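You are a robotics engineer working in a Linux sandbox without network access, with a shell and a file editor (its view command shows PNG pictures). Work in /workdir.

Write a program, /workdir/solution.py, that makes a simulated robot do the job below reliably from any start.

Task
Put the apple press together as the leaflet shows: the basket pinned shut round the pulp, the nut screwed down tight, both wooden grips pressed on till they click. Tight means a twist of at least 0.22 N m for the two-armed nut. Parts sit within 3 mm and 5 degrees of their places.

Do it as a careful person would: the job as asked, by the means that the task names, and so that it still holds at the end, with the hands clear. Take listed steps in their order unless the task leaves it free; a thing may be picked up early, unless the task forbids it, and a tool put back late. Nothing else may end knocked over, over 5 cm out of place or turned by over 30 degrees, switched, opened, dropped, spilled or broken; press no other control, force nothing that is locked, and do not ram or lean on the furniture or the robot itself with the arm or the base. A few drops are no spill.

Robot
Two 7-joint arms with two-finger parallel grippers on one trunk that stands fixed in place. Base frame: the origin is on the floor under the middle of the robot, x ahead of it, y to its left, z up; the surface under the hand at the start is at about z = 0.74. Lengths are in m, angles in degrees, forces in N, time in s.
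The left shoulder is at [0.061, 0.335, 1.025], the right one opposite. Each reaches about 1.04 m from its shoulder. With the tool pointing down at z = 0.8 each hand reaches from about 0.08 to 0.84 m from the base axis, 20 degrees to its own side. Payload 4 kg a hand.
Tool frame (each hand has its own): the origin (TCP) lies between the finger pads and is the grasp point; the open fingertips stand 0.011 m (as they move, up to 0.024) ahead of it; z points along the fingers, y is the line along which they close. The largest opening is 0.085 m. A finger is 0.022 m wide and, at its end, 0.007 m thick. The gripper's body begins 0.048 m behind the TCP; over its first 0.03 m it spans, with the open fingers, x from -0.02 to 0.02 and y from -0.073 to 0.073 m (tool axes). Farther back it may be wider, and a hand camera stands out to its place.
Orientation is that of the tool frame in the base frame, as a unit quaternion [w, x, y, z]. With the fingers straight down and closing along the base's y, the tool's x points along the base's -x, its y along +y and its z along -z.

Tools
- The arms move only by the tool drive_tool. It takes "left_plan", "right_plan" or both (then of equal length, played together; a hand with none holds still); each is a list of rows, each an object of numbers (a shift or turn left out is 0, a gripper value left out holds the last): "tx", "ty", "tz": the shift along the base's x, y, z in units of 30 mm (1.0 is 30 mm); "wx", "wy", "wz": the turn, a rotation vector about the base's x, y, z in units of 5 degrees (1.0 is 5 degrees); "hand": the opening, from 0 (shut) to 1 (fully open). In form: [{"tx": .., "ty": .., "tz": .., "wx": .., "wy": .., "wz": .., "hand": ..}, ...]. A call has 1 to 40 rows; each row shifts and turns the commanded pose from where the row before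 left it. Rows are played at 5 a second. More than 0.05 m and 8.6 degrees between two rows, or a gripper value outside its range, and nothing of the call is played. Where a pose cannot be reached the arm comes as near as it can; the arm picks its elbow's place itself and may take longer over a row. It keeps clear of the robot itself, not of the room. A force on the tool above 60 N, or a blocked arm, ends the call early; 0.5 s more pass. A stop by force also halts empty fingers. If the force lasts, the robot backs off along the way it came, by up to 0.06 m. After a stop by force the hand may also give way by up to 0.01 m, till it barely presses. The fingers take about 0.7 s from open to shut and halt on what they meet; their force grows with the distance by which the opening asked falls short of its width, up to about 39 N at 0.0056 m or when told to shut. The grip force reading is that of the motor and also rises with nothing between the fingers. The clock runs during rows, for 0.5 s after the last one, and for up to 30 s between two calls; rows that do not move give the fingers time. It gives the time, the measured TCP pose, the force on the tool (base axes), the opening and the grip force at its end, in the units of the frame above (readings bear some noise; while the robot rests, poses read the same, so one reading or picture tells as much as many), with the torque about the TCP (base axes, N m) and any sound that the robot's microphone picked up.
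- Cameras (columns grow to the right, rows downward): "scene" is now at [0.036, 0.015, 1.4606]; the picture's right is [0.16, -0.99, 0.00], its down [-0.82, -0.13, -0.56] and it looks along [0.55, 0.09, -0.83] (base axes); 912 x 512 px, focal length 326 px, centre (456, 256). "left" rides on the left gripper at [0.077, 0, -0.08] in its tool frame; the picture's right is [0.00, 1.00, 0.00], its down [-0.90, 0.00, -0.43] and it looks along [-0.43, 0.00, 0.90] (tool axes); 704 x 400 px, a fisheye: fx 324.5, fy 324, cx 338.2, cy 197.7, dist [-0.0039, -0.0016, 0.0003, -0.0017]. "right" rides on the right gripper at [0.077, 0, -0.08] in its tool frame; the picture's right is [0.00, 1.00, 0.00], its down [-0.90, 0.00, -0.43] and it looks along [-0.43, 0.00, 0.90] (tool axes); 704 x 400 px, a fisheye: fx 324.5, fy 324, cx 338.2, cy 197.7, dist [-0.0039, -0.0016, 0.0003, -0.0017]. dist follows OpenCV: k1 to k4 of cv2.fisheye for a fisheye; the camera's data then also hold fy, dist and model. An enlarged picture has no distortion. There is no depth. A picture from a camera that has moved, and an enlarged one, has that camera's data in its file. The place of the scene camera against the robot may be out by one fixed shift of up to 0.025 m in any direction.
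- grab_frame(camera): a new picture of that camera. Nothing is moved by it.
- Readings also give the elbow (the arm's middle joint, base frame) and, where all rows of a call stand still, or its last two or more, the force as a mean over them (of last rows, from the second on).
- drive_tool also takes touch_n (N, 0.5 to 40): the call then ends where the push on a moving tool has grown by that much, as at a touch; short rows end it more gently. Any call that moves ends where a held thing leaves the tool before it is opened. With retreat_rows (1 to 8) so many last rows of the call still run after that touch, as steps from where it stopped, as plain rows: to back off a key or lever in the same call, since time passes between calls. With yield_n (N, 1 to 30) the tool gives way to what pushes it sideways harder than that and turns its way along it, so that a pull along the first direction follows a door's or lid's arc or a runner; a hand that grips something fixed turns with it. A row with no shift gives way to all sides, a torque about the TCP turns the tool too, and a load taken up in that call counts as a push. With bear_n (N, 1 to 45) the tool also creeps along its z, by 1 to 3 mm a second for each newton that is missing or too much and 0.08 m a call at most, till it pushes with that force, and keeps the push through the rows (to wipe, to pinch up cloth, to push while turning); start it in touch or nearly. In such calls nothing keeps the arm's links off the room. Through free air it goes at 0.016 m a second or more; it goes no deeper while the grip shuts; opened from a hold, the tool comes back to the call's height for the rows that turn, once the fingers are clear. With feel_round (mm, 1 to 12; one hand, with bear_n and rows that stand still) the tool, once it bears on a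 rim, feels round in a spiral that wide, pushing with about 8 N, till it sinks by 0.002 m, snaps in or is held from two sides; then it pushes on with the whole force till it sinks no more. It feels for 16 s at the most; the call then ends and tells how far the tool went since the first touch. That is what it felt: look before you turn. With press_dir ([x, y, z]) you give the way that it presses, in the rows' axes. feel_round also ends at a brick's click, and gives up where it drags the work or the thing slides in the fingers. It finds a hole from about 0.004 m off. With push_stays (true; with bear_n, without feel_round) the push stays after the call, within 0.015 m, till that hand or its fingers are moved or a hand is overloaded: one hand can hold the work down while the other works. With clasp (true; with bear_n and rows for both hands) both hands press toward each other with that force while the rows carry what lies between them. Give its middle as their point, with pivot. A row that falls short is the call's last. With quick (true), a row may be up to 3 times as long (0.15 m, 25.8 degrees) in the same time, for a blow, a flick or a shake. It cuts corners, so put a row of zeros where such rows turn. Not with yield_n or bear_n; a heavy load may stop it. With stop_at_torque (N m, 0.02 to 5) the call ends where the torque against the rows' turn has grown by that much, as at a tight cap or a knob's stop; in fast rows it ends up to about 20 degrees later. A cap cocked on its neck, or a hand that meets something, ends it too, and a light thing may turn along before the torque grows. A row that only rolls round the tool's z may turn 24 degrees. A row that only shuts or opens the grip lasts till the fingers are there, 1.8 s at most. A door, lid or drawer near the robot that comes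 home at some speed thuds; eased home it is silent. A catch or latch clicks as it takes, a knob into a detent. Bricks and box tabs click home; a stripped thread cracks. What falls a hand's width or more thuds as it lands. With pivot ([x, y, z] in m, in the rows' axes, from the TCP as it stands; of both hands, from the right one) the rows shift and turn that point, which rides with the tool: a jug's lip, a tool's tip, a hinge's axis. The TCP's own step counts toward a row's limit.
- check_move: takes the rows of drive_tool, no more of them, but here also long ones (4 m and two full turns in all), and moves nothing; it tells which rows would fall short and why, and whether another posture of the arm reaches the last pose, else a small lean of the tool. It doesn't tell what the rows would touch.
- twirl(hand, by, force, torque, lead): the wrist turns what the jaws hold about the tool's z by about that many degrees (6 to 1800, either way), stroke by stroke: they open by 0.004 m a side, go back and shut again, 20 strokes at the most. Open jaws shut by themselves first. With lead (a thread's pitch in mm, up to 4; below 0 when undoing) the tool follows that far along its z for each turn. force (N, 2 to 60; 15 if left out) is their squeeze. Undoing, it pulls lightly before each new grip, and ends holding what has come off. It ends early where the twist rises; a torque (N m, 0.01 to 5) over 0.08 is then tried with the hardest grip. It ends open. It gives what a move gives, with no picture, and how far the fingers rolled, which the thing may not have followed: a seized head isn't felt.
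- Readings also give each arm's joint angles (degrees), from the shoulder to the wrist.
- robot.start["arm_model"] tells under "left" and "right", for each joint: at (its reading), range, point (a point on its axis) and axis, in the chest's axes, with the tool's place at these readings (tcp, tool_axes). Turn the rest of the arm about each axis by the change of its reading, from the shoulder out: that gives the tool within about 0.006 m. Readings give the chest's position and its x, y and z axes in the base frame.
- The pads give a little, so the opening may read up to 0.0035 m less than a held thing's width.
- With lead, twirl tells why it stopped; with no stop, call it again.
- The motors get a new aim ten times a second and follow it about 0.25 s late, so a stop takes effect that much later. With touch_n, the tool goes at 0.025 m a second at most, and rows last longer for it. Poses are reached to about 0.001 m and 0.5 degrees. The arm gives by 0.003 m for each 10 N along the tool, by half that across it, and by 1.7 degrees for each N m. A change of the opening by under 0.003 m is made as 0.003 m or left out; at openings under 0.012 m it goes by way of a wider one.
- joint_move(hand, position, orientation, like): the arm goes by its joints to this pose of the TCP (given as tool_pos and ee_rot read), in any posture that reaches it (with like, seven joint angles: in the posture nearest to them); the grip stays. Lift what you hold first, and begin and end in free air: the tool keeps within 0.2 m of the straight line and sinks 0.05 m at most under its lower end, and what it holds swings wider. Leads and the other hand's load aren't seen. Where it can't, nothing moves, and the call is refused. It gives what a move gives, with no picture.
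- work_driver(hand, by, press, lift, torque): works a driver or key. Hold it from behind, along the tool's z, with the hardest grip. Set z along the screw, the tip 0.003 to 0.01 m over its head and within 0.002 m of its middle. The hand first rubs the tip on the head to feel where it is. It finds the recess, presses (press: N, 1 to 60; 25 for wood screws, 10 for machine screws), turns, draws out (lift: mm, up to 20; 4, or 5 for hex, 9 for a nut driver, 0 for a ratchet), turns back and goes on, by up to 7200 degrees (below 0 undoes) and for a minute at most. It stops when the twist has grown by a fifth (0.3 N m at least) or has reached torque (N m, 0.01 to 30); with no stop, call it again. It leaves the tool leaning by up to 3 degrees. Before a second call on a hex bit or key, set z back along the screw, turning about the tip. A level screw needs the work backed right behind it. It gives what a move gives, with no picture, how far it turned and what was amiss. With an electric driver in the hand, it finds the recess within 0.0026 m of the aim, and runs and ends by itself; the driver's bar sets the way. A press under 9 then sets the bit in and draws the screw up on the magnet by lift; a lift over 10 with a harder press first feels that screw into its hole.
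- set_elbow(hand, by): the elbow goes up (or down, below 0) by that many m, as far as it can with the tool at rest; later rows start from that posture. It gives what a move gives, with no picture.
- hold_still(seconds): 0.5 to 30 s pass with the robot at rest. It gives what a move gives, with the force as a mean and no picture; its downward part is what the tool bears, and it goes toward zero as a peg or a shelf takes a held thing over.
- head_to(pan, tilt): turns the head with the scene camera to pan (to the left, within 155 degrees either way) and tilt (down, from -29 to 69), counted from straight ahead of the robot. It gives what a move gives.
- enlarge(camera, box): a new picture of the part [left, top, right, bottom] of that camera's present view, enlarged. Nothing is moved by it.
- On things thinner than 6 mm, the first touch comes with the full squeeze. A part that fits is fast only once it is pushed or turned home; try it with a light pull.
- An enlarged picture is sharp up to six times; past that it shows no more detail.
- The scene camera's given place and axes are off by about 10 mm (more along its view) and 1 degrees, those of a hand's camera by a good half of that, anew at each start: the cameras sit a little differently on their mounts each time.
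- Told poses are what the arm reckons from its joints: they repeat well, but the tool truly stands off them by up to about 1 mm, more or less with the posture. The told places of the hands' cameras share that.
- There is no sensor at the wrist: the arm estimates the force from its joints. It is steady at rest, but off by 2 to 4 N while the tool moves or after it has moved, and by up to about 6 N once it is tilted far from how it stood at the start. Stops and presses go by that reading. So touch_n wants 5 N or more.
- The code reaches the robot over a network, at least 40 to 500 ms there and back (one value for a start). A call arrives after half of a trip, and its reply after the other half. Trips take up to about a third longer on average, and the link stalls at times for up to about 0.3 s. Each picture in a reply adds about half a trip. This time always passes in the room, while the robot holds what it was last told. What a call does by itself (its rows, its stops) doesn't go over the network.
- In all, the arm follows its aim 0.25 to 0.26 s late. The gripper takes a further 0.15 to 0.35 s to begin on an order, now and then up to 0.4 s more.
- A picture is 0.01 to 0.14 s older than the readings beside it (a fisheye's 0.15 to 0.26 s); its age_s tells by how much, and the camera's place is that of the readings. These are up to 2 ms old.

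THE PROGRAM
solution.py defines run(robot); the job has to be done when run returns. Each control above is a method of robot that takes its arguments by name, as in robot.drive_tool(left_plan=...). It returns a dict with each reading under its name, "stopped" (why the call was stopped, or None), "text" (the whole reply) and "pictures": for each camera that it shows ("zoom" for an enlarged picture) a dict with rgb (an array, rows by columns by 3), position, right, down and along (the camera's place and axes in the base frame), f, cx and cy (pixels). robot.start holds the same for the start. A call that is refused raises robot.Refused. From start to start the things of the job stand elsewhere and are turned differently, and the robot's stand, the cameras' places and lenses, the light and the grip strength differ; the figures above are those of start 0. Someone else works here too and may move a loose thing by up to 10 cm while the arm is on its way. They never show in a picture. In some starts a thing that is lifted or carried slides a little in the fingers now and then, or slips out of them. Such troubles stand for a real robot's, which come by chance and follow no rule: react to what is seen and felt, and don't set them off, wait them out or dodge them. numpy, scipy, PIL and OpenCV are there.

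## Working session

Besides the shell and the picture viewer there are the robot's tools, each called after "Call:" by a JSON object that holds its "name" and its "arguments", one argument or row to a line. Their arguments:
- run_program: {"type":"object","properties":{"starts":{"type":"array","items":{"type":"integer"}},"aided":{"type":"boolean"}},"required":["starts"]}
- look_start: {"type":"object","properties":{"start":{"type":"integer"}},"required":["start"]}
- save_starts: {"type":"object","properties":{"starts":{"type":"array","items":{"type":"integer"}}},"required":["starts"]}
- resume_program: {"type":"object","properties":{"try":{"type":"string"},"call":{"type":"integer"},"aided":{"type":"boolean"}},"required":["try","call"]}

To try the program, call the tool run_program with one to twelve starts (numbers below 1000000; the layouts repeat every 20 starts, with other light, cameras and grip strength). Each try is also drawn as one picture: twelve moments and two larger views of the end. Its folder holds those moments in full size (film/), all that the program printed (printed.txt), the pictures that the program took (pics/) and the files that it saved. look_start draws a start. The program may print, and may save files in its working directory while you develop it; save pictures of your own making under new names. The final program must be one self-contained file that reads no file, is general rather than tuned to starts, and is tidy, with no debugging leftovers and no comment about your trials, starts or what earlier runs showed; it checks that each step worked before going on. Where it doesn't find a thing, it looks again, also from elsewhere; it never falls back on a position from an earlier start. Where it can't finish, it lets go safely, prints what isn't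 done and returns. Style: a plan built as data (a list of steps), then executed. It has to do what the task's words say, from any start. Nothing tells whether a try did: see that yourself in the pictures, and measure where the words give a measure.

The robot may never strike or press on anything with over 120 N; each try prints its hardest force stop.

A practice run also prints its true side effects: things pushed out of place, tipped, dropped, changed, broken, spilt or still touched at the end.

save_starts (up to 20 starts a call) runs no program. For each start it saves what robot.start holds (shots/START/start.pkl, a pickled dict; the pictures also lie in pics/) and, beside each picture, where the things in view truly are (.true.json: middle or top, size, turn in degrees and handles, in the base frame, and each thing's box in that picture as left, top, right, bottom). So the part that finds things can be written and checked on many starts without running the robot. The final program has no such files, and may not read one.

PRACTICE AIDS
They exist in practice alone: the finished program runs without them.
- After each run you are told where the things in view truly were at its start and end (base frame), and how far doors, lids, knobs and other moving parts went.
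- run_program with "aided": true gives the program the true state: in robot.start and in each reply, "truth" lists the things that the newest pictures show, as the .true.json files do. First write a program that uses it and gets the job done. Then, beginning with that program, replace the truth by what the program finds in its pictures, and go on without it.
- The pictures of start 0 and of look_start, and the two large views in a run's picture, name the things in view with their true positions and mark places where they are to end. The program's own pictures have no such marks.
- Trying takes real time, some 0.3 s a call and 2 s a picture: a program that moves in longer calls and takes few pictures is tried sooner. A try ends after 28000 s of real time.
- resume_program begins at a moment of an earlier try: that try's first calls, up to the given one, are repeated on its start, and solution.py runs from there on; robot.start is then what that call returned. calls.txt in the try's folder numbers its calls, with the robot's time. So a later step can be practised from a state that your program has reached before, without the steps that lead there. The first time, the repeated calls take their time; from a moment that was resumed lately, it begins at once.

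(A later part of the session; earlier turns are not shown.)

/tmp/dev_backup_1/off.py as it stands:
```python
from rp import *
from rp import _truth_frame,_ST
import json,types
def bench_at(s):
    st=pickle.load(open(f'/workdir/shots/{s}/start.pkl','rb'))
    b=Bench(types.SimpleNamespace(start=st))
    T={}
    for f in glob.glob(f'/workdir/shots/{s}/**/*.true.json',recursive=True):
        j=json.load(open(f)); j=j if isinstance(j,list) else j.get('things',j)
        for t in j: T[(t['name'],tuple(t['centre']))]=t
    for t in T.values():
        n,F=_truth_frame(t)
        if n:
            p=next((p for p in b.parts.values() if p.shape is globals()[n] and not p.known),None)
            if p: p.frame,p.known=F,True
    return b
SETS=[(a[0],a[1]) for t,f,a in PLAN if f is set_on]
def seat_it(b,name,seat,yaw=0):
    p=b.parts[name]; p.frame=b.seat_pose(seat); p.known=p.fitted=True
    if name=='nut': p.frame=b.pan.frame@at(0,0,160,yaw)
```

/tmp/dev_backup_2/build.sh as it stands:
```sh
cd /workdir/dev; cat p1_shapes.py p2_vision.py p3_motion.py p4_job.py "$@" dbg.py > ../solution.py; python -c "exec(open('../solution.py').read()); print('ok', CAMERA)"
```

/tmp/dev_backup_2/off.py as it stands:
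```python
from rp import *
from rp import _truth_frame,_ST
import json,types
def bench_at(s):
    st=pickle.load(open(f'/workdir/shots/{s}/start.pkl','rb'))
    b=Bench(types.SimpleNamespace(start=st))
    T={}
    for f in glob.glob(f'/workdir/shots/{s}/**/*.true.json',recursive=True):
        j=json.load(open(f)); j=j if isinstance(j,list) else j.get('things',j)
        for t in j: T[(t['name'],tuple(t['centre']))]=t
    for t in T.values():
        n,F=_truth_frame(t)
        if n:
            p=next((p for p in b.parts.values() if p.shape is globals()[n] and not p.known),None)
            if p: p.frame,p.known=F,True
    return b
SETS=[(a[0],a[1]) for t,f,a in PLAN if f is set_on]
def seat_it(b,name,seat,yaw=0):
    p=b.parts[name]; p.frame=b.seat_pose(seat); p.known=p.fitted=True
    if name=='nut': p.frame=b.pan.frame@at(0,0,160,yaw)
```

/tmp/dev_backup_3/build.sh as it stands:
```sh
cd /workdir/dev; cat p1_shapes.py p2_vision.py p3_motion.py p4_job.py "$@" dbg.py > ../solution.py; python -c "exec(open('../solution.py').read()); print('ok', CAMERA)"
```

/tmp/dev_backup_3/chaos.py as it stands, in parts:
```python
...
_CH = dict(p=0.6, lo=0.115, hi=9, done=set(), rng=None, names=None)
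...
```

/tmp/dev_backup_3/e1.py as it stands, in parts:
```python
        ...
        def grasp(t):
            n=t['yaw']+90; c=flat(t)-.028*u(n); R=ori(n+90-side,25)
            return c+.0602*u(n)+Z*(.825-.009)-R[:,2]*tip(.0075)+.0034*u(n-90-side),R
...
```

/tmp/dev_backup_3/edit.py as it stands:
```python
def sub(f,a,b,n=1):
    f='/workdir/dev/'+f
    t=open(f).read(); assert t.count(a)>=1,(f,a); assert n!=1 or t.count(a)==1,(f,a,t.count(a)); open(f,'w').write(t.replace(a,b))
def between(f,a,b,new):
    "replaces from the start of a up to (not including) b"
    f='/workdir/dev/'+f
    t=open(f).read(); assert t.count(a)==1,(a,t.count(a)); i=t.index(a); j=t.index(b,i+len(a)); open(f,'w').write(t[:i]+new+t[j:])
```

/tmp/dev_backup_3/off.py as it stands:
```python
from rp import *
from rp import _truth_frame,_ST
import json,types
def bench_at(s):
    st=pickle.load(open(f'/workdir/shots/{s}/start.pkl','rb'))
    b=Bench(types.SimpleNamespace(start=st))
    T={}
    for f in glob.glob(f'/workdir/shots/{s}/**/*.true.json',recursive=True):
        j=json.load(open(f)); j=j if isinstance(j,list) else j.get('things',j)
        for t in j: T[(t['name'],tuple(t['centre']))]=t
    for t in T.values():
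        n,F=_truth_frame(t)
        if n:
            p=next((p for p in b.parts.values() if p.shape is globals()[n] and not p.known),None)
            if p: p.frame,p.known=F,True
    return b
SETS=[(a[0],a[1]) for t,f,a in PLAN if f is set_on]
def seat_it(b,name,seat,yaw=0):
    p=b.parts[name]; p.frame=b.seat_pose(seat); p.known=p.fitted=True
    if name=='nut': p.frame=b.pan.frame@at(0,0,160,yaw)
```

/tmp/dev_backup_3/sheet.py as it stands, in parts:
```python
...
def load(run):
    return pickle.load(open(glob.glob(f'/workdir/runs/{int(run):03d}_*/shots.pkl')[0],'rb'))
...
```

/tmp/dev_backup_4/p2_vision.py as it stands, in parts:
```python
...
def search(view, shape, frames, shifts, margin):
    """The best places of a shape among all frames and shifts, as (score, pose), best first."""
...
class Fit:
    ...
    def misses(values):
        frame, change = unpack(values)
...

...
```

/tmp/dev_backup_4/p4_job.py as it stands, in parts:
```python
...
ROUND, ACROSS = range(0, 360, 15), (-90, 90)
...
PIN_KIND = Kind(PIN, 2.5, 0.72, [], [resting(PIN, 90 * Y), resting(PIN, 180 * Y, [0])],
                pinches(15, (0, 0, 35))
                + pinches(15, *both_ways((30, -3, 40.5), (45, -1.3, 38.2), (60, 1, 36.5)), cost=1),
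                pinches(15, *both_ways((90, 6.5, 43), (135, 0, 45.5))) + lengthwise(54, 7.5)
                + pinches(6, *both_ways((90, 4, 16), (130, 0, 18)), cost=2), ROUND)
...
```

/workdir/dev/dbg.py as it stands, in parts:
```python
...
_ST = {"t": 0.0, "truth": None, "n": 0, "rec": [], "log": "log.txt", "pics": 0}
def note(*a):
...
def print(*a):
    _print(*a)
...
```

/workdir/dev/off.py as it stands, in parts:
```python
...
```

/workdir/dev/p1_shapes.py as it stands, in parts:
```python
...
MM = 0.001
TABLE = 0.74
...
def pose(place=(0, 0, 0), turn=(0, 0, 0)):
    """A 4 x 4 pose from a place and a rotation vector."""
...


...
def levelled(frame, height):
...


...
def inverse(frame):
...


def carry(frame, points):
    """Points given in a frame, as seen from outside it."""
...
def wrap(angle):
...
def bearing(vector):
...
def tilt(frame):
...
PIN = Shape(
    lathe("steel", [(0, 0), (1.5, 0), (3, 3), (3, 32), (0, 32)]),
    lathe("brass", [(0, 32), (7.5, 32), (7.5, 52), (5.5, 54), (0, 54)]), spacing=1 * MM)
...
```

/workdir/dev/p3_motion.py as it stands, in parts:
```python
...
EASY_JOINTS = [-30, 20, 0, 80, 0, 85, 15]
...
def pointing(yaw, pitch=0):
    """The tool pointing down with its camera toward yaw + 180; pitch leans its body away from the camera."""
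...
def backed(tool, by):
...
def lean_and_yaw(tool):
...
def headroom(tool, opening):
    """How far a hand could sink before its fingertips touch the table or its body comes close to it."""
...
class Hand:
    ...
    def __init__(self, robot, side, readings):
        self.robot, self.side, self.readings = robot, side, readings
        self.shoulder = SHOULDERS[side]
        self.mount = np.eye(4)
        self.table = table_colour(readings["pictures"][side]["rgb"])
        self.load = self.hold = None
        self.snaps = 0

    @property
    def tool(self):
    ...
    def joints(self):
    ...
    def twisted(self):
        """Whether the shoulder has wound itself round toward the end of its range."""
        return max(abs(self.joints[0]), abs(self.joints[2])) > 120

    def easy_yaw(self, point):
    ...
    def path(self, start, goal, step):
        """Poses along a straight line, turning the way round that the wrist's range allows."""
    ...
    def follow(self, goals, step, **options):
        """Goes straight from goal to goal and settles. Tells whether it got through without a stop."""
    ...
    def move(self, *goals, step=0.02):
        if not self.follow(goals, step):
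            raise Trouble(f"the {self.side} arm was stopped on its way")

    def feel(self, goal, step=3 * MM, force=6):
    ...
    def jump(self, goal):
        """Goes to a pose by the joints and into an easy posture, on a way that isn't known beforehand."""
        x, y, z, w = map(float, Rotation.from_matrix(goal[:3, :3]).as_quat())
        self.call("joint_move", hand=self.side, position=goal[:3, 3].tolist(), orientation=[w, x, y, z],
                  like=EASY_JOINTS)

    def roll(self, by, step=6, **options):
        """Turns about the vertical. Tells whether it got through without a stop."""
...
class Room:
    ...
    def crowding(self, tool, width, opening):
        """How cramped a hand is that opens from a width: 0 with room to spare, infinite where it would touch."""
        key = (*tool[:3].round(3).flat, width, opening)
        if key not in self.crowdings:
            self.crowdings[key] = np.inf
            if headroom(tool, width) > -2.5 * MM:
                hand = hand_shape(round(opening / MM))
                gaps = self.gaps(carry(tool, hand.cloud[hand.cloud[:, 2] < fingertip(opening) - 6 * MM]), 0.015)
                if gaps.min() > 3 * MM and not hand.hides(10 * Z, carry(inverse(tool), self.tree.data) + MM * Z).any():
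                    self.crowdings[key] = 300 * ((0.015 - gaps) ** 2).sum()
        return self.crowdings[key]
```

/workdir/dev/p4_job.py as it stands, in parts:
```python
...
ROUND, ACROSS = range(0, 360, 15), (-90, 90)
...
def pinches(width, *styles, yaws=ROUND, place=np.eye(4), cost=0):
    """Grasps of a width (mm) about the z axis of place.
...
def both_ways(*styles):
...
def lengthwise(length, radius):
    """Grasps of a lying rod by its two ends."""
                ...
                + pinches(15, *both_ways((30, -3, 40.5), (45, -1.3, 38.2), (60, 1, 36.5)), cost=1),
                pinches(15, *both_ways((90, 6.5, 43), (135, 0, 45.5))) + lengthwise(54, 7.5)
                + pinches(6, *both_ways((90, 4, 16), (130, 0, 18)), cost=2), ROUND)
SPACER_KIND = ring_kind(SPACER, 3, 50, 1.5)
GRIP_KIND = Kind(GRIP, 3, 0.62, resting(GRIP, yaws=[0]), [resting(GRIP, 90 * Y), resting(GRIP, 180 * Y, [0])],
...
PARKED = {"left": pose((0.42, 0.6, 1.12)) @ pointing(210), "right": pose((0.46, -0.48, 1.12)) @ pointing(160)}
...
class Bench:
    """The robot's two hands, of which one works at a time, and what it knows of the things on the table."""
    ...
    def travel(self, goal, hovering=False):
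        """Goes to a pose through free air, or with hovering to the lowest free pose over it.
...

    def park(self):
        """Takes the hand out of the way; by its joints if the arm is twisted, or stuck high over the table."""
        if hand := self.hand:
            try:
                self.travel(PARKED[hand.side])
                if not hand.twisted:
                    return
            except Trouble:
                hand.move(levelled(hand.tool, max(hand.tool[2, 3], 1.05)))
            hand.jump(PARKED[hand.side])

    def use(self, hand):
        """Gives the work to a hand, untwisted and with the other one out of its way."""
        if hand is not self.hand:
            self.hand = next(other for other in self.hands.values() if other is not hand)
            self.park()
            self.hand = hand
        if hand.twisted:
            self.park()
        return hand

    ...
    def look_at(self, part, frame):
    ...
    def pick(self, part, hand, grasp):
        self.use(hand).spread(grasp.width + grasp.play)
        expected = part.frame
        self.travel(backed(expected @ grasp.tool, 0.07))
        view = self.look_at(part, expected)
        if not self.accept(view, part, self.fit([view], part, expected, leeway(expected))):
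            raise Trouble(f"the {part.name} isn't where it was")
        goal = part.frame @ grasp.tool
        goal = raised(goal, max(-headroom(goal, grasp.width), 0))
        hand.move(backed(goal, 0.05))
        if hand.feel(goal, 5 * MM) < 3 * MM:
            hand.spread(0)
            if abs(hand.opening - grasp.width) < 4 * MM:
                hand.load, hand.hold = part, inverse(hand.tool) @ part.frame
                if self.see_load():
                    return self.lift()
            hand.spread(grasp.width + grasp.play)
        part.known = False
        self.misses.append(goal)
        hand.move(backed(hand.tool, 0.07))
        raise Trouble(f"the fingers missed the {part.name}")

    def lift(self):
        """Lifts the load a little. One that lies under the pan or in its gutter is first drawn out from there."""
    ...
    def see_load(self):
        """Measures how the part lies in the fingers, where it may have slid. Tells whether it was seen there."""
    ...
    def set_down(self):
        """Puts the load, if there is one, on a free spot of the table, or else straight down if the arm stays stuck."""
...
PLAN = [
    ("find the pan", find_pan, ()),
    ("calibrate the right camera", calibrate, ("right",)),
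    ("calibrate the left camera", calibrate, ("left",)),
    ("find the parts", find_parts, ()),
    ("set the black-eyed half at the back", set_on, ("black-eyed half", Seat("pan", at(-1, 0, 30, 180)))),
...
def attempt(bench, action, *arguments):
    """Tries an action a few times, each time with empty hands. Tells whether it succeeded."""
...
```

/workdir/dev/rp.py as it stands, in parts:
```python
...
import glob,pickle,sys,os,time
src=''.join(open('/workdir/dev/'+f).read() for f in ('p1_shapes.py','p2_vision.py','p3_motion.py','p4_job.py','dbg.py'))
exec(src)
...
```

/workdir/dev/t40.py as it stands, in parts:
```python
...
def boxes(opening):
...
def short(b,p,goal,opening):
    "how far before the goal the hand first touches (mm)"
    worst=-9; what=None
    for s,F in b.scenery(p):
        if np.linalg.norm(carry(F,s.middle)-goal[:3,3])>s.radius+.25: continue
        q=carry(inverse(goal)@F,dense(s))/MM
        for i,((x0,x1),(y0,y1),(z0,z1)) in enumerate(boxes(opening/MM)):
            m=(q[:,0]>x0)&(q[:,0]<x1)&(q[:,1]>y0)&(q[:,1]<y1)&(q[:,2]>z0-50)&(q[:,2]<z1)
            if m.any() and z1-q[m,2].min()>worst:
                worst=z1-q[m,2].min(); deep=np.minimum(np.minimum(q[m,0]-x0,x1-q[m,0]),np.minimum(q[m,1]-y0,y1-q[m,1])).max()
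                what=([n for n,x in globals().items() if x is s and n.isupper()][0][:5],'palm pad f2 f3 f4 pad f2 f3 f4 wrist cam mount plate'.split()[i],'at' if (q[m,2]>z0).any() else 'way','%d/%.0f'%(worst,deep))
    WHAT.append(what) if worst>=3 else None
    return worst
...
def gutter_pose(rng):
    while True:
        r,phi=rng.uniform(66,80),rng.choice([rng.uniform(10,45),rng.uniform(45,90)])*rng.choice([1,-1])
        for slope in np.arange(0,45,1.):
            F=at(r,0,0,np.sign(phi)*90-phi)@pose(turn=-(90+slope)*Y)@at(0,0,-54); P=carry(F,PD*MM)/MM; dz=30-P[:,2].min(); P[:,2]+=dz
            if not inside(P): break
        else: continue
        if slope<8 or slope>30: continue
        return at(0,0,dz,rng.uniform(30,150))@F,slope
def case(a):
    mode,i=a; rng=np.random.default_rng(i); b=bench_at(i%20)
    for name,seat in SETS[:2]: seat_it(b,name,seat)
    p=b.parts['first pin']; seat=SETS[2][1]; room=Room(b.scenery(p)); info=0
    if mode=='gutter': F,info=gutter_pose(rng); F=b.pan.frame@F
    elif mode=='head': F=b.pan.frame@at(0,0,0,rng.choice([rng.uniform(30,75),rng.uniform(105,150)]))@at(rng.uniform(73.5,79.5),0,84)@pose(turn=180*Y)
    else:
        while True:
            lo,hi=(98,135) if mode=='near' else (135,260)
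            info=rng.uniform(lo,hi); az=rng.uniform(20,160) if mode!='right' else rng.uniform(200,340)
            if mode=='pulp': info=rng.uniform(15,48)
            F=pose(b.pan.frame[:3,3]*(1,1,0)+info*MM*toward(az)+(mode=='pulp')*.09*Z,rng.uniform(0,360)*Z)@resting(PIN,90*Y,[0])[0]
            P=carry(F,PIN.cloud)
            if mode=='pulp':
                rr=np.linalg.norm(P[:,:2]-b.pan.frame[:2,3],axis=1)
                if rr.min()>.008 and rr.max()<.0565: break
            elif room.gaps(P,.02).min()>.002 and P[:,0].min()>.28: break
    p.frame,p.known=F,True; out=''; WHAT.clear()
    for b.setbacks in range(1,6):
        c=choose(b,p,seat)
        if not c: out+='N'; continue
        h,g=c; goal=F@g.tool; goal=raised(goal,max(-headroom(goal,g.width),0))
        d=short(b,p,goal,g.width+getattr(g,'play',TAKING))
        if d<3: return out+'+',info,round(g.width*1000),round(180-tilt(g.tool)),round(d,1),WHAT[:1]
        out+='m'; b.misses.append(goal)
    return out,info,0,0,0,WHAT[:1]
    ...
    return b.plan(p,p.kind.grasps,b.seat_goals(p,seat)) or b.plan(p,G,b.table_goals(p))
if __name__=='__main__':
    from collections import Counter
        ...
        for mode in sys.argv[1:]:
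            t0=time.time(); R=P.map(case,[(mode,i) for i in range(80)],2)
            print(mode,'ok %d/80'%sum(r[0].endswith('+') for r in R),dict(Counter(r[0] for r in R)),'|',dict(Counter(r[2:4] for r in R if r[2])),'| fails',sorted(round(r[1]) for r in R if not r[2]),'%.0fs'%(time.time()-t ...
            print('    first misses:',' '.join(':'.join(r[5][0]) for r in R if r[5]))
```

```bash
cd /workdir/dev; python - <<'EOF'
from edit import *
sub('p3_motion.py','if headroom(tool, width) > -2.5 * MM:','if min(headroom(tool, width), headroom(tool, opening)) > -2.5 * MM:')
t=open('t40.py').read()
t=t.replace("    WHAT.append(what) if","""    (x0,x1),(y0,y1),(z0,z1)=boxes(opening/MM)[1]; low=min(carry(goal,np.array([x,s*y,z1])*MM)[2] for x in (x0,x1) for y in (y0,y1) for s in (1,-1))
    if (TABLE-low)/MM/max(-goal[2,2],.05)>worst: worst=(TABLE-low)/MM/max(-goal[2,2],.05); what=('table','%d'%worst)
    WHAT.append(what) if""")
t=t.replace("if not c: out+='N'; continue","if not c:\n            out+='N'\n            if out.endswith('NN'): break\n            continue")
t=t.replace("    p.frame,p.known=F,True;","""    d=inverse(b.pan.frame)@F; mid=carry(d,PIN.middle); info='r%.0f/az%.0f/ax%.0f/t%.0f'%(np.linalg.norm(mid[:2])/MM,bearing(mid),wrap(bearing(d[:3,2])-bearing(mid)),tilt(F))
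    p.frame,p.known=F,True;""")
t=t.replace("sorted(round(r[1]) for r in R if not r[2])","' '.join(sorted(r[1] for r in R if not r[2]))")
t=t.replace("if __name__","exec(os.environ.get('X',''))\nif __name__")
open('t40.py','w').write(t)
EOF
python t40.py gutter head near; echo; X='PIN_KIND.aids+=pinches(6,*both_ways((90,4,5),(150,-2,14)),cost=2)+pinches(15,*both_ways((90,6.5,53),(60,1,46),(45,-1.3,48),(150,-3,43),(90,2,43)),cost=2)+pinches(54,*both_ways((70,0,3.5)),yaws=ACROSS,place=pose(27*MM*Z,-90*Y),cost=2)' python t40.py gutter head near
```

```text
gutter ok 74/80 {'+': 71, 'NN': 5, 'mmNN': 1, 'mm+': 3} | {(6, 130): 71, (6, 90): 3} | fails r81/az114/ax121/t104 r82/az104/ax119/t117 r82/az155/ax-120/t104 r82/az160/ax-118/t105 r83/az159/ax-128/t113 r83/az165/ax-127/t106 88s
    first misses: BLACK:pad:at:7/0 PAN:pad:at:3/1 RED_H:f3:at:3/1 PAN:pad:at:3/2
head ok 73/80 {'+': 72, 'NN': 6, 'mmmmN': 1, 'm+': 1} | {(6, 130): 73} | fails r74/az108/ax-0/t180 r74/az137/ax-0/t180 r74/az145/ax0/t180 r75/az139/ax0/t180 r75/az145/ax0/t180 r75/az72/ax0/t180 r78/az106/ax0/t180 83s
    first misses: BLACK:pad:at:7/2 RED_H:pad:at:5/2
near ok 70/80 {'+': 70, 'NN': 10} | {(54, 90): 22, (6, 130): 3, (15, 45): 9, (15, 60): 10, (6, 90): 8, (15, 135): 7, (15, 30): 9, (15, 90): 2} | fails r101/az-111/ax-125/t90 r103/az-101/ax127/t90 r104/az-79/ax36/t90 r107/az-26/ax-84/t90 r110/az-21/ax-43/t90 r110/az-84/ax130/t90 r111/az-84/ax38/t90 r112/az-70/ax-5/t90 r124/az-19/ax-10/t90 r125/az-156/ax-29/t90 53s
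    first misses: 
Still running in the background as job /tmp/bash_jobs.1000/4dbcc08c19bf (pid 11748).
```

```bash
tail -7 /tmp/bash_jobs.1000/4dbcc08c19bf/stdout
```

```text
gutter ok 77/80 {'+': 75, 'mm+': 2, 'NN': 3} | {(6, 150): 26, (6, 130): 20, (6, 90): 31} | fails r82/az155/ax-120/t104 r82/az160/ax-118/t105 r83/az165/ax-127/t106 158s
    first misses: RED_H:f3:at:7/5 BLACK:pad:at:7/0
head ok 75/80 {'+': 71, 'mm+': 4, 'NN': 4, 'mmmmm': 1} | {(6, 130): 65, (6, 150): 9, (6, 90): 1} | fails r74/az108/ax-0/t180 r74/az137/ax-0/t180 r75/az145/ax0/t180 r75/az72/ax0/t180 r78/az106/ax0/t180 166s
    first misses: BLACK:pad:at:6/3 BLACK:pad:at:3/2 BLACK:pad:at:7/2 BLACK:pad:at:3/1 RED_H:pad:at:5/2
near ok 78/80 {'+': 78, 'NN': 2} | {(54, 90): 20, (6, 90): 16, (6, 150): 1, (15, 45): 11, (15, 60): 10, (15, 90): 7, (15, 135): 4, (15, 30): 9} | fails r107/az-26/ax-84/t90 r125/az-156/ax-29/t90 62s
    first misses: 
```

```bash
cd /workdir/dev; sed -i 's/rng.uniform(30,150))@F,slope/-rng.uniform(30,150))@F,slope/' t40.py; for X in 'pinches(6,*both_ways((90,4,5)),cost=2)' 'pinches(6,*both_ways((90,4,5)),cost=2)+pinches(15,*both_ways((90,6.5,53)),cost=2)' 'pinches(6,*both_ways((90,4,5),(150,-2,14)),cost=2)+pinches(15,*both_ways((90,6.5,53)),cost=2)'; do echo "$X"; X="PIN_KIND.aids+=$X" python t40.py gutter near | grep -v misses; done
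```

```text
pinches(6,*both_ways((90,4,5)),cost=2)
gutter ok 76/80 {'+': 75, 'NN': 3, 'mm+': 1, 'mmNN': 1} | {(6, 130): 49, (6, 90): 27} | fails r81/az-66/ax119/t104 r82/az-14/ax-120/t105 r82/az-69/ax122/t105 r84/az-164/ax132/t119 72s
near ok 72/80 {'+': 72, 'NN': 8} | {(54, 90): 22, (6, 90): 16, (15, 45): 9, (15, 60): 10, (15, 135): 4, (15, 30): 9, (15, 90): 2} | fails r101/az-111/ax-125/t90 r104/az-79/ax36/t90 r107/az-26/ax-84/t90 r110/az-21/ax-43/t90 r111/az-84/ax38/t90 r112/az-70/ax-5/t90 r124/az-19/ax-10/t90 r125/az-156/ax-29/t90 59s
pinches(6,*both_ways((90,4,5)),cost=2)+pinches(15,*both_ways((90,6.5,53)),cost=2)
gutter ok 76/80 {'+': 75, 'NN': 3, 'mm+': 1, 'mmNN': 1} | {(6, 130): 49, (6, 90): 27} | fails r81/az-66/ax119/t104 r82/az-14/ax-120/t105 r82/az-69/ax122/t105 r84/az-164/ax132/t119 73s
near ok 72/80 {'+': 72, 'NN': 8} | {(54, 90): 22, (6, 90): 16, (15, 45): 9, (15, 60): 10, (15, 135): 4, (15, 30): 9, (15, 90): 2} | fails r101/az-111/ax-125/t90 r104/az-79/ax36/t90 r107/az-26/ax-84/t90 r110/az-21/ax-43/t90 r111/az-84/ax38/t90 r112/az-70/ax-5/t90 r124/az-19/ax-10/t90 r125/az-156/ax-29/t90 55s
pinches(6,*both_ways((90,4,5),(150,-2,14)),cost=2)+pinches(15,*both_ways((90,6.5,53)),cost=2)
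gutter ok 79/80 {'+': 77, 'NN': 1, 'mm+': 2} | {(6, 130): 29, (6, 150): 25, (6, 90): 25} | fails r82/az-69/ax122/t105 100s
near ok 73/80 {'+': 73, 'NN': 7} | {(54, 90): 22, (6, 90): 16, (6, 150): 1, (15, 45): 9, (15, 60): 10, (15, 135): 4, (15, 30): 9, (15, 90): 2} | fails r104/az-79/ax36/t90 r107/az-26/ax-84/t90 r110/az-21/ax-43/t90 r111/az-84/ax38/t90 r112/az-70/ax-5/t90 r124/az-19/ax-10/t90 r125/az-156/ax-29/t90 57s
```

```bash
cd /workdir/dev; sed -i 's/for i in range(80)\],2)/for i in IDS],2)/; s/^exec(os.environ/IDS=range(80)\nexec(os.environ/' t40.py; cat > /tmp/t41.py <<'EOF'
import sys; sys.path.insert(0,'/workdir/dev')
from t40 import *
bad=[i for i in range(240) if not case(('near',i))[2]] if len(sys.argv)<2 else eval(sys.argv[1])
print(bad)
base=list(PIN_KIND.aids)
for X in ['[]','pinches(15,*both_ways((90,2,43)))','pinches(15,*both_ways((90,2,50)))','pinches(15,*both_ways((60,1,46)))','pinches(15,*both_ways((45,-1.3,48)))','pinches(15,*both_ways((150,-3,43)))','pinches(54,*both_ways((70,0,3.5)),yaws=ACROSS,place=pose(27*MM*Z,-90*Y))','pinches(6,*both_ways((90,4,5)))','pinches(6,*both_ways((150,-2,14)))']:
    PIN_KIND.aids=eval(X); print(X.ljust(50)[:50],''.join('+' if case(('near',i))[2] else '.' for i in bad),flush=True)
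EOF
timeout 570 python /tmp/t41.py
```

```text
[3, 8, 11, 12, 15, 24, 32, 49, 56, 70, 92, 102, 111, 112, 126, 136, 143, 150, 152, 156, 172, 188, 195, 214, 230, 233]Traceback (most recent call last):
  File "/tmp/t41.py", line 7, in <module>
    PIN_KIND.aids=eval(X); print(X.ljust(50)[:50],''.join('+' if case(('near',i))[2] else '.' for i in bad),flush=True)
                           ~~~~~^^^^^^^^^^^^^^^^^^^^^^^^^^^^^^^^^^^^^^^^^^^^^^^^^^^^^^^^^^^^^^^^^^^^^^^^^^^^^^^^^^^^^^^
TypeError: print() got an unexpected keyword argument 'flush'
```

```bash
cd /workdir/dev; sed -i 's/,flush=True//' /tmp/t41.py; timeout 570 python /tmp/t41.py '[3, 8, 11, 12, 15, 24, 32, 49, 56, 70, 92, 102, 111, 112, 126, 136, 143, 150, 152, 156, 172, 188, 195, 214, 230, 233]'
```

```text
[3, 8, 11, 12, 15, 24, 32, 49, 56, 70, 92, 102, 111, 112, 126, 136, 143, 150, 152, 156, 172, 188, 195, 214, 230, 233]
[]                                                 ..........................
pinches(15,*both_ways((90,2,43)))                  .+..+.++.++.......+.......
pinches(15,*both_ways((90,2,50)))                  .+..+.++.++....+..++......
pinches(15,*both_ways((60,1,46)))                  ................+.........
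pinches(15,*both_ways((45,-1.3,48)))               ................+........+
pinches(15,*both_ways((150,-3,43)))                ..........................
pinches(54,*both_ways((70,0,3.5)),yaws=ACROSS,plac ..........................
pinches(6,*both_ways((90,4,5)))                    ..+..+.....+++.......+....
pinches(6,*both_ways((150,-2,14)))                 +............+............
```

```bash
cd /workdir; awk '$1+0>=220 && $1+0<=225.2' runs/034_start8/log.txt | grep -E "fit.*PIN|sits" | cut -c1-150; echo; awk '$1+0>=227 && $1+0<=240' runs/034_start5/log.txt | grep -E "fit.*PIN|sits" | head -7 | cut -c1-150; echo; python - <<'EOF'
import glob,re,pickle,numpy as np
Q=[]
for f in glob.glob('/workdir/runs/0[23][2-7]_start*/log.txt'):
    L=open(f).read().split('\n')
    for i,l in enumerate(L):
        if '> sits' in l and 'pin True' in l: Q.append(max(float(re.search(r' q ([0-9.]+)',x)[1]) for x in L[i-6:i] if 'PIN q' in x))
print(len(Q),np.percentile(Q,[0,1,5,25,50]))
n=0;fl=0
for d in sorted(glob.glob('/workdir/runs/032_start*')+glob.glob('/workdir/runs/027_start*')):
    R=pickle.load(open(d+'/rec.pkl','rb'))[1]
    J=np.array([r[s+'_joint angles'] for _,_,r in R if 'left_joint angles' in r for s in('left','right')])
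    print(d[-7:],'j5 %.0f j6min %.0f'%(abs(J[:,4]).max(),J[:,5].min()),end='; ')
EOF
```

```text
 225.2   fit #110 PIN q 0.70 [481.2  45.7 811.6] yaw -32.4 tilt 1.2 d [-2.1  2.6  0.6] | true-err [-0.8 -6.3  0.6] yaw 128.6 truetilt 22
 225.2   fit #110 PIN q 0.70 [481.2  45.7 811.4] yaw -0.7 tilt 1.2 d [-2.1  2.6  0.4] | true-err [-0.8 -6.3  0.4] yaw 160.3 truetilt 22
 225.2   fit #110 PIN q 0.75 [481.5  48.1 817.6] yaw -32.8 tilt 1.1 d [-1.9  5.1 -1.4] | true-err [-0.5 -3.9  6.6] yaw 128.2 truetilt 22
 225.2   fit #110 PIN q 0.72 [482.4  48.5 818.4] yaw 28.6 tilt 0.7 d [-1.   5.4 -0.6] | true-err [ 0.4 -3.5  7.4] yaw -170.4 truetilt 22
 225.2   fit #110 PIN q 0.29 [482.6  41.2 827. ] yaw -30.3 tilt 1.0 d [-0.7 -1.8 -0. ] | true-err [  0.6 -10.8  16. ] yaw 130.7 truetilt 22
 225.2   fit #110 PIN q 0.38 [482.   44.4 826.1] yaw 102.1 tilt 0.5 d [-1.4  1.4 -0.9] | true-err [-0.  -7.6 15.1] yaw -96.9 truetilt 22
 225.2   > sits first pin True [ 2.14 -2.6   0.43] tilt 1.2 cpu 1.1

 232.3   fit #105 PIN q 0.54 [528.5   8.9 810.3] yaw -43.3 tilt 1.7 d [ 2.6  3.  -0.7] | true-err [ 0.5 -6.1  0.3] yaw -157.3 truetilt 10
 232.3   fit #105 PIN q 0.55 [528.5   9.2 810.4] yaw -58.7 tilt 1.6 d [ 2.6  3.3 -0.6] | true-err [ 0.5 -5.8  0.4] yaw -172.7 truetilt 10
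 232.3   fit #105 PIN q 0.29 [527.8   5.2 819.3] yaw -39.4 tilt 1.2 d [ 1.9 -0.7  0.3] | true-err [-0.2 -9.8  9.3] yaw -153.4 truetilt 10
 232.3   fit #105 PIN q 0.28 [527.8   5.  819.2] yaw 167.5 tilt 1.0 d [ 1.9 -0.9  0.2] | true-err [ -0.2 -10.    9.2] yaw 53.5 truetilt 10
 232.3   fit #105 PIN q 0.28 [527.7   6.9 827. ] yaw -38.6 tilt 0.7 d [1.8 1.  0. ] | true-err [-0.3 -8.1 17. ] yaw -152.6 truetilt 10
 232.3   fit #105 PIN q 0.31 [527.7   7.  827. ] yaw 95.5 tilt 0.7 d [1.8 1.1 0. ] | true-err [-0.3 -8.  17. ] yaw -18.5 truetilt 10
 232.3   > sits first pin False [-0.54  0.14 55.89] tilt 0.2 cpu 1.1

131 [0.58  0.774 0.91  0.94  0.96 ]
start58 j5 54 j6min 20; start60 j5 44 j6min 21; start61 j5 70 j6min 34; start62 j5 56 j6min 24; start63 j5 41 j6min 27; start64 j5 65 j6min 25; start65 j5 52 j6min 25; start66 j5 57 j6min 9; start67 j5 60 j6min 16; start68 j5 56 j6min 22; start69 j5 47 j6min 19; start78 j5 51 j6min 22; start70 j5 46 j6min 23; start71 j5 67 j6min 22; start72 j5 79 j6min 21; start73 j5 50 j6min 23; start74 j5 57 j6min 18; start75 j5 56 j6min 23; start76 j5 57 j6min 24; start77 j5 82 j6min 14; start79 j5 42 j6min 19; start81 j5 70 j6min 17; start86 j5 63 j6min 32; start98 j5 54 j6min 10; 
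```

```bash
cd /workdir/dev; python - <<'EOF'
from edit import *
f='p4_job.py'
sub(f,'''                pinches(15, *both_ways((90, 6.5, 43), (135, 0, 45.5))) + lengthwise(54, 7.5)
                + pinches(6, *both_ways((90, 4, 16), (130, 0, 18)), cost=2), ROUND)''','''                pinches(15, *both_ways((90, 6.5, 43), (135, 0, 45.5))) + lengthwise(54, 7.5)
                + pinches(15, *both_ways((90, 3, 50)), cost=2)
                + pinches(6, *both_ways((90, 4, 7), (130, 0, 18), (150, -2, 14)), cost=2), ROUND)''')
between(f,'''    def park(self):''','''    def use(self''','''    def park(self):
        """Takes the hand out of the way; by its joints if the arm is twisted, once it is high over the table."""
        if hand := self.hand:
            try:
                self.travel(PARKED[hand.side])
            except Trouble:
                high = levelled(hand.tool, max(hand.tool[2, 3], 1.08))
                hand.follow([pose(high[:3, 3]) @ pointing(lean_and_yaw(high)[1])], 0.02)
                if hand.tool[2, 3] < 1.02:
                    raise
            if hand.twisted:
                hand.jump(PARKED[hand.side])

''')
between(f,'''        expected = part.frame
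        self.travel(backed(expected''','''        view = self.look_at(part, expected)''','''        expected = part.frame
        self.misses.append(expected @ grasp.tool)  # it counts as one until it has succeeded
        self.travel(backed(expected @ grasp.tool, 0.07))
''')
sub(f,'''                if self.see_load():
                    return self.lift()
''','''                if self.see_load():
                    self.misses.pop()
                    return self.lift()
''')
sub(f,'''        self.misses.append(goal)
''','')
g='p3_motion.py'
sub(g,'''        """Whether the shoulder has wound itself round toward the end of its range."""
        return max(abs(self.joints[0]), abs(self.joints[2])) > 120
''','''        """Whether the arm has got stuck, wound its shoulder far round, or (with no load) bent its wrist backward."""
        return self.stuck or max(abs(self.joints[0]), abs(self.joints[2])) > 120 or self.joints[5] < 0 and not self.load
''')
sub(g,'''        self.snaps = 0
''','''        self.stuck, self.snaps = False, 0
''')
sub(g,'''        if not self.follow(goals, step):
''','''        if not self.follow(goals, step):
            self.stuck = True
''')
sub(g,'''                  like=EASY_JOINTS)
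''','''                  like=EASY_JOINTS)
        self.stuck = False
''')
EOF
cat > chaos2.py <<'EOF'

_CH.update(p=1, lo=0.093, hi=0.118, names=("first pin", "second pin"), seed=7)
_lower1 = Bench.lower
def _lower2(s, seat):
    name = s.hand.load.name
    if name in _CH["names"] and _CH["left"] > 0: _CH["left"] -= 1; _CH["done"].discard(name); _CH["again"] = True
    return _lower1(s, seat)
Bench.lower = _lower2
_CH["left"] = 0
def run(robot):
    bench = Bench(robot)
    for title, f, a in PLAN[:6]: attempt(bench, f, *a)
    for title, f, a in PLAN[6:8][::-1]:
        _CH["left"] = 3; tries = 0
        while tries < 5 and _ST["t"] < 1300:
            _CH["again"] = False; bench.setbacks = tries + 1 if bench.parts[a[0]].known is False else 0
            note("STEP", a[0], tries, "call", _ST["n"])
            try: bench.set_down(); f(bench, *a); print("OK", a[0]); break
            except Trouble as t:
                tries = 0 if _CH["again"] else tries + 1
                note("SAY Setback:", t)
        else: print("FAILED" if tries >= 5 else "TIME", a[0]); return
EOF
sh build.sh chaos.py chaos2.py; awk 'length>120' p*.py | head; cat t10.py
```

```text
ok [[ 0.   -0.9  -0.43  0.08]
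 [ 1.    0.    0.    0.  ]
 [ 0.   -0.43  0.9  -0.08]
 [ 0.    0.    0.    1.  ]]
        __import__("builtins").print(i, rep["left_tool_pos"], rep.get("left_mean force"), rep["left_moment"], rep["stopped"])
from off import *
print(len(hand_shape(30).cloud))
for s in range(0,20):
    b=bench_at(s); out=[]
    for name,seat in SETS:
        p=b.parts[name]
        if p.known:
            t0=time.time(); c=b.plan(p,p.kind.grasps,b.seat_goals(p,seat))
            if not c: out.append(name[-6:]+':NONE')
            else:
                h,g=c; room=Room(b.scenery(p)); c1=b.cost(h,room,p.frame,g,TAKING); c2=min(b.cost(h,room,G,g,LEAVING) for G,_ in b.seat_goals(p,seat))
                out.append('%s%.0f %.1f/%.1f'%(h.side[0],180-tilt(g.tool),c1,c2))
        else: out.append('?')
        seat_it(b,name,seat,s*37)
    print(s,' | '.join(out))
```

```bash
cd /workdir/dev; python t10.py > /tmp/t10_new.txt; mkdir -p /tmp/new; cp p[1-4]_*.py /tmp/new/; cp /tmp/dev_backup_4/p[1-4]_*.py .; python t10.py > /tmp/t10_old.txt; cp /tmp/new/p[1-4]_*.py .; diff /tmp/t10_old.txt /tmp/t10_new.txt; tail -3 /tmp/t10_new.txt; sh build.sh chaos.py chaos2.py; grep -c GUTTER ../solution.py
```

```text
2,21c2,21
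< 0 l25 0.0/0.4 | r25 0.4/0.3 | l0 0.0/0.2 | l0 0.0/0.2 | r25 0.0/0.1 | r0 0.0/0.4 | r0 0.0/0.5 | r0 0.1/0.7 | l0 1.0/0.0 | r25 0.1/0.0 | r25 0.0/0.0
< 1 l25 0.3/0.3 | l25 0.5/0.4 | l0 0.0/0.2 | l0 0.0/0.1 | r25 0.0/0.1 | r0 0.7/0.0 | r0 0.0/0.0 | r0 0.1/0.0 | r0 0.2/0.0 | r0 0.0/0.0 | r25 0.1/0.0
< 2 l25 0.1/0.3 | r25 0.4/0.3 | l0 0.0/0.2 | l0 0.0/0.1 | r25 0.0/0.1 | r0 0.0/0.0 | r0 0.0/0.0 | r0 0.1/0.1 | r0 0.1/0.1 | r0 0.0/0.0 | r25 0.0/0.0
< 3 l25 0.2/0.4 | r25 0.1/0.3 | l0 0.0/0.2 | l0 0.0/0.2 | r25 0.0/0.1 | l0 0.4/0.0 | r0 0.0/0.6 | r0 0.0/0.8 | l0 1.0/0.0 | r25 0.1/0.0 | r25 0.1/0.0
< 4 l25 0.1/0.4 | l25 0.1/0.4 | l0 0.1/0.2 | l0 0.0/0.2 | r25 0.0/0.1 | l0 0.3/0.0 | r0 0.0/0.3 | r0 0.0/0.4 | r0 0.1/0.6 | r25 0.1/0.0 | r25 0.1/0.0
< 5 l25 0.2/0.3 | r25 0.5/0.3 | l0 0.0/0.2 | l0 0.0/0.1 | r25 0.0/0.1 | r0 0.0/0.2 | r0 0.0/0.2 | r0 0.1/0.3 | l0 0.5/0.0 | r25 0.0/0.0 | r0 0.0/0.1
< 6 l25 0.1/0.3 | r25 0.1/0.3 | l0 0.0/0.3 | l0 0.0/0.1 | r25 0.0/0.1 | l0 1.7/0.0 | r0 0.0/0.0 | r0 0.0/0.0 | r0 0.2/0.0 | r25 0.0/0.0 | r0 0.0/0.0
< 7 l25 0.2/0.4 | r25 0.3/0.3 | l0 0.0/0.2 | l0 0.0/0.2 | r25 0.0/0.1 | r0 0.0/0.2 | r0 0.0/0.3 | r0 0.1/0.4 | r0 0.1/0.5 | r25 0.1/0.0 | r0 0.0/0.1
< 8 l25 0.1/0.4 | r25 0.2/0.3 | l0 0.0/0.2 | l0 0.0/0.1 | r25 0.0/0.1 | r0 0.0/0.2 | r0 0.0/0.2 | r0 0.0/0.3 | r0 0.4/0.4 | r25 0.1/0.0 | r0 0.0/0.2
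< 9 l25 0.1/0.3 | r25 0.7/0.3 | l0 0.0/0.2 | l0 0.0/0.1 | r25 0.0/0.1 | r0 0.0/0.1 | r0 0.0/0.1 | r0 0.4/0.2 | r0 0.1/0.2 | r0 0.0/0.1 | r25 0.1/0.0
< 10 l25 0.1/0.3 | r25 0.4/0.3 | l0 0.0/0.2 | l0 0.0/0.1 | r25 0.0/0.1 | r0 0.0/0.0 | r0 0.0/0.0 | r0 0.0/0.0 | r0 0.1/0.0 | r0 0.0/0.0 | r0 0.0/0.3
< 11 l25 0.3/0.3 | l25 0.2/0.4 | l0 0.1/0.1 | l0 0.0/0.1 | r25 0.0/0.1 | r0 0.0/0.1 | r0 0.0/0.1 | r0 0.0/0.1 | r0 0.1/0.2 | r0 0.1/0.0 | r25 0.0/0.0
< 12 l25 0.1/0.4 | r25 0.3/0.3 | l0 0.0/0.2 | l0 0.1/0.1 | r25 0.0/0.1 | r0 0.0/0.0 | r0 0.0/0.0 | r0 0.1/0.1 | r0 0.2/0.1 | r0 0.0/0.0 | r25 0.1/0.0
< 13 l25 0.5/0.4 | l25 0.3/0.4 | l0 0.0/0.2 | l0 0.0/0.1 | r25 0.0/0.1 | l0 0.2/0.0 | r0 0.0/0.4 | r0 0.1/0.6 | r0 0.2/0.8 | r25 0.0/0.0 | r25 0.0/0.0
< 14 l25 0.1/0.4 | l25 0.3/0.4 | l0 0.0/0.3 | l0 0.0/0.1 | r25 0.0/0.1 | r0 0.0/0.1 | r0 0.0/0.1 | r0 0.0/0.1 | r0 0.1/0.2 | r25 0.1/0.0 | r0 0.0/0.1
< 15 l25 0.1/0.4 | l25 0.4/0.4 | l0 0.0/0.2 | l0 0.0/0.2 | r25 0.0/0.1 | r0 0.0/0.1 | r0 0.0/0.1 | r0 0.1/0.1 | r0 0.1/0.2 | r25 0.1/0.0 | r0 0.0/0.1
< 16 l25 0.2/0.4 | r25 0.4/0.3 | l0 0.0/0.2 | l0 0.0/0.2 | r25 0.0/0.1 | l0 0.2/0.0 | r0 0.0/0.5 | r0 0.1/0.7 | l0 0.3/0.0 | r25 0.0/0.0 | r0 0.0/0.2
< 17 l25 0.1/0.4 | l25 0.2/0.4 | l0 0.0/0.2 | l0 0.0/0.2 | r25 0.0/0.1 | l0 0.3/0.0 | r0 0.0/0.5 | r0 0.7/0.6 | l0 0.2/0.0 | r25 0.1/0.0 | r0 0.0/0.2
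< 18 l25 0.2/0.3 | l25 0.2/0.4 | l0 0.1/0.2 | l0 0.0/0.1 | r25 0.0/0.1 | r0 0.0/0.2 | r0 0.1/0.2 | r0 0.0/0.3 | r0 0.2/0.4 | r25 0.0/0.0 | r25 0.1/0.0
< 19 l25 0.2/0.3 | l25 0.3/0.4 | l0 0.0/0.2 | l0 0.0/0.1 | r25 0.0/0.1 | r0 0.0/0.1 | r0 0.0/0.1 | r0 0.1/0.1 | r0 0.2/0.1 | r0 0.0/0.1 | r25 0.1/0.0
---
> 0 d half:NONE | d half:NONE | l0 0.0/0.2 | l0 0.0/0.2 | r25 0.0/0.1 | r0 0.0/0.4 | r0 0.0/0.5 | r0 0.1/0.7 | l0 1.0/0.0 | r25 0.1/0.0 | r25 0.0/0.0
> 1 d half:NONE | d half:NONE | l0 0.0/0.2 | l0 0.0/0.1 | r25 0.0/0.1 | r0 0.7/0.0 | r0 0.0/0.0 | r0 0.1/0.0 | r0 0.2/0.0 | r0 0.0/0.0 | r25 0.1/0.0
> 2 d half:NONE | d half:NONE | l0 0.0/0.2 | l0 0.1/0.1 | r25 0.0/0.1 | r0 0.0/0.0 | r0 0.0/0.0 | r0 0.1/0.1 | r0 0.1/0.1 | r0 0.0/0.0 | r25 0.0/0.0
> 3 d half:NONE | d half:NONE | l0 0.0/0.2 | l0 0.0/0.2 | r25 0.0/0.1 | l0 0.4/0.0 | r0 0.0/0.6 | r0 0.0/0.8 | l0 1.0/0.0 | r25 0.1/0.0 | r25 0.1/0.0
> 4 d half:NONE | d half:NONE | l0 0.1/0.2 | l0 0.0/0.2 | r25 0.0/0.1 | l0 0.3/0.0 | r0 0.0/0.3 | r0 0.0/0.4 | r0 0.1/0.6 | r25 0.1/0.0 | r25 0.1/0.0
> 5 d half:NONE | d half:NONE | l0 0.0/0.2 | l0 0.0/0.1 | r25 0.0/0.1 | r0 0.0/0.2 | r0 0.0/0.2 | r0 0.1/0.3 | l0 0.5/0.0 | r25 0.0/0.0 | r0 0.0/0.1
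> 6 d half:NONE | d half:NONE | l0 0.0/0.3 | l0 0.0/0.1 | r25 0.0/0.1 | l0 1.7/0.0 | r0 0.0/0.0 | r0 0.0/0.0 | r0 0.2/0.0 | r25 0.0/0.0 | r0 0.0/0.0
> 7 d half:NONE | d half:NONE | l0 0.0/0.2 | l0 0.0/0.2 | r25 0.0/0.1 | r0 0.0/0.2 | r0 0.0/0.3 | r0 0.1/0.4 | r0 0.1/0.5 | r25 0.1/0.0 | r0 0.0/0.1
> 8 d half:NONE | d half:NONE | l0 0.0/0.2 | l0 0.0/0.1 | r25 0.0/0.1 | r0 0.0/0.2 | r0 0.0/0.2 | r0 0.0/0.3 | r0 0.4/0.4 | r25 0.1/0.0 | r0 0.0/0.2
> 9 d half:NONE | d half:NONE | l0 0.0/0.2 | l0 0.0/0.1 | r25 0.0/0.1 | r0 0.0/0.1 | r0 0.0/0.1 | r0 0.4/0.2 | r0 0.1/0.2 | r0 0.0/0.1 | r25 0.1/0.0
> 10 d half:NONE | d half:NONE | l0 0.0/0.2 | l0 0.0/0.1 | r25 0.0/0.1 | r0 0.0/0.0 | r0 0.0/0.0 | r0 0.0/0.0 | r0 0.1/0.0 | r0 0.0/0.0 | r0 0.0/0.3
> 11 d half:NONE | d half:NONE | l0 0.1/0.1 | l0 0.0/0.1 | r25 0.0/0.1 | r0 0.0/0.1 | r0 0.0/0.1 | r0 0.0/0.1 | r0 0.1/0.2 | r0 0.1/0.0 | r25 0.0/0.0
> 12 d half:NONE | d half:NONE | l0 0.0/0.2 | l0 0.1/0.1 | r25 0.0/0.1 | r0 0.0/0.0 | r0 0.0/0.0 | r0 0.1/0.1 | r0 0.2/0.1 | r0 0.0/0.0 | r25 0.1/0.0
> 13 d half:NONE | d half:NONE | l0 0.0/0.2 | l0 0.0/0.1 | r25 0.0/0.1 | l0 0.2/0.0 | r0 0.0/0.4 | r0 0.1/0.6 | r0 0.2/0.8 | r25 0.0/0.0 | r25 0.0/0.0
> 14 d half:NONE | d half:NONE | l0 0.0/0.3 | l0 0.0/0.1 | r25 0.0/0.1 | r0 0.0/0.1 | r0 0.0/0.1 | r0 0.0/0.1 | r0 0.1/0.2 | r25 0.1/0.0 | r0 0.0/0.1
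> 15 d half:NONE | d half:NONE | l0 0.0/0.2 | l0 0.0/0.2 | r25 0.0/0.1 | r0 0.0/0.1 | r0 0.0/0.1 | r0 0.1/0.1 | r0 0.1/0.2 | r25 0.1/0.0 | r0 0.0/0.1
> 16 d half:NONE | d half:NONE | l0 0.0/0.2 | l0 0.0/0.2 | r25 0.0/0.1 | l0 0.2/0.0 | r0 0.0/0.5 | r0 0.1/0.7 | l0 0.3/0.0 | r25 0.0/0.0 | r0 0.0/0.2
> 17 d half:NONE | d half:NONE | l0 0.0/0.2 | l0 0.0/0.2 | r25 0.0/0.1 | l0 0.3/0.0 | r0 0.0/0.5 | r0 0.7/0.6 | l0 0.2/0.0 | r25 0.1/0.0 | r0 0.0/0.2
> 18 d half:NONE | d half:NONE | l0 0.1/0.2 | l0 0.0/0.1 | r25 0.0/0.1 | r0 0.0/0.2 | r0 0.1/0.2 | r0 0.0/0.3 | r0 0.2/0.4 | r25 0.0/0.0 | r25 0.1/0.0
> 19 d half:NONE | d half:NONE | l0 0.0/0.2 | l0 0.0/0.1 | r25 0.0/0.1 | r0 0.0/0.1 | r0 0.0/0.1 | r0 0.1/0.1 | r0 0.2/0.1 | r0 0.0/0.1 | r25 0.1/0.0
17 d half:NONE | d half:NONE | l0 0.0/0.2 | l0 0.0/0.2 | r25 0.0/0.1 | l0 0.3/0.0 | r0 0.0/0.5 | r0 0.7/0.6 | l0 0.2/0.0 | r25 0.1/0.0 | r0 0.0/0.2
18 d half:NONE | d half:NONE | l0 0.1/0.2 | l0 0.0/0.1 | r25 0.0/0.1 | r0 0.0/0.2 | r0 0.1/0.2 | r0 0.0/0.3 | r0 0.2/0.4 | r25 0.0/0.0 | r25 0.1/0.0
19 d half:NONE | d half:NONE | l0 0.0/0.2 | l0 0.0/0.1 | r25 0.0/0.1 | r0 0.0/0.1 | r0 0.0/0.1 | r0 0.1/0.1 | r0 0.2/0.1 | r0 0.0/0.1 | r25 0.1/0.0
ok [[ 0.   -0.9  -0.43  0.08]
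 [ 1.    0.    0.    0.  ]
 [ 0.   -0.43  0.9  -0.08]
 [ 0.    0.    0.    1.  ]]
5
```

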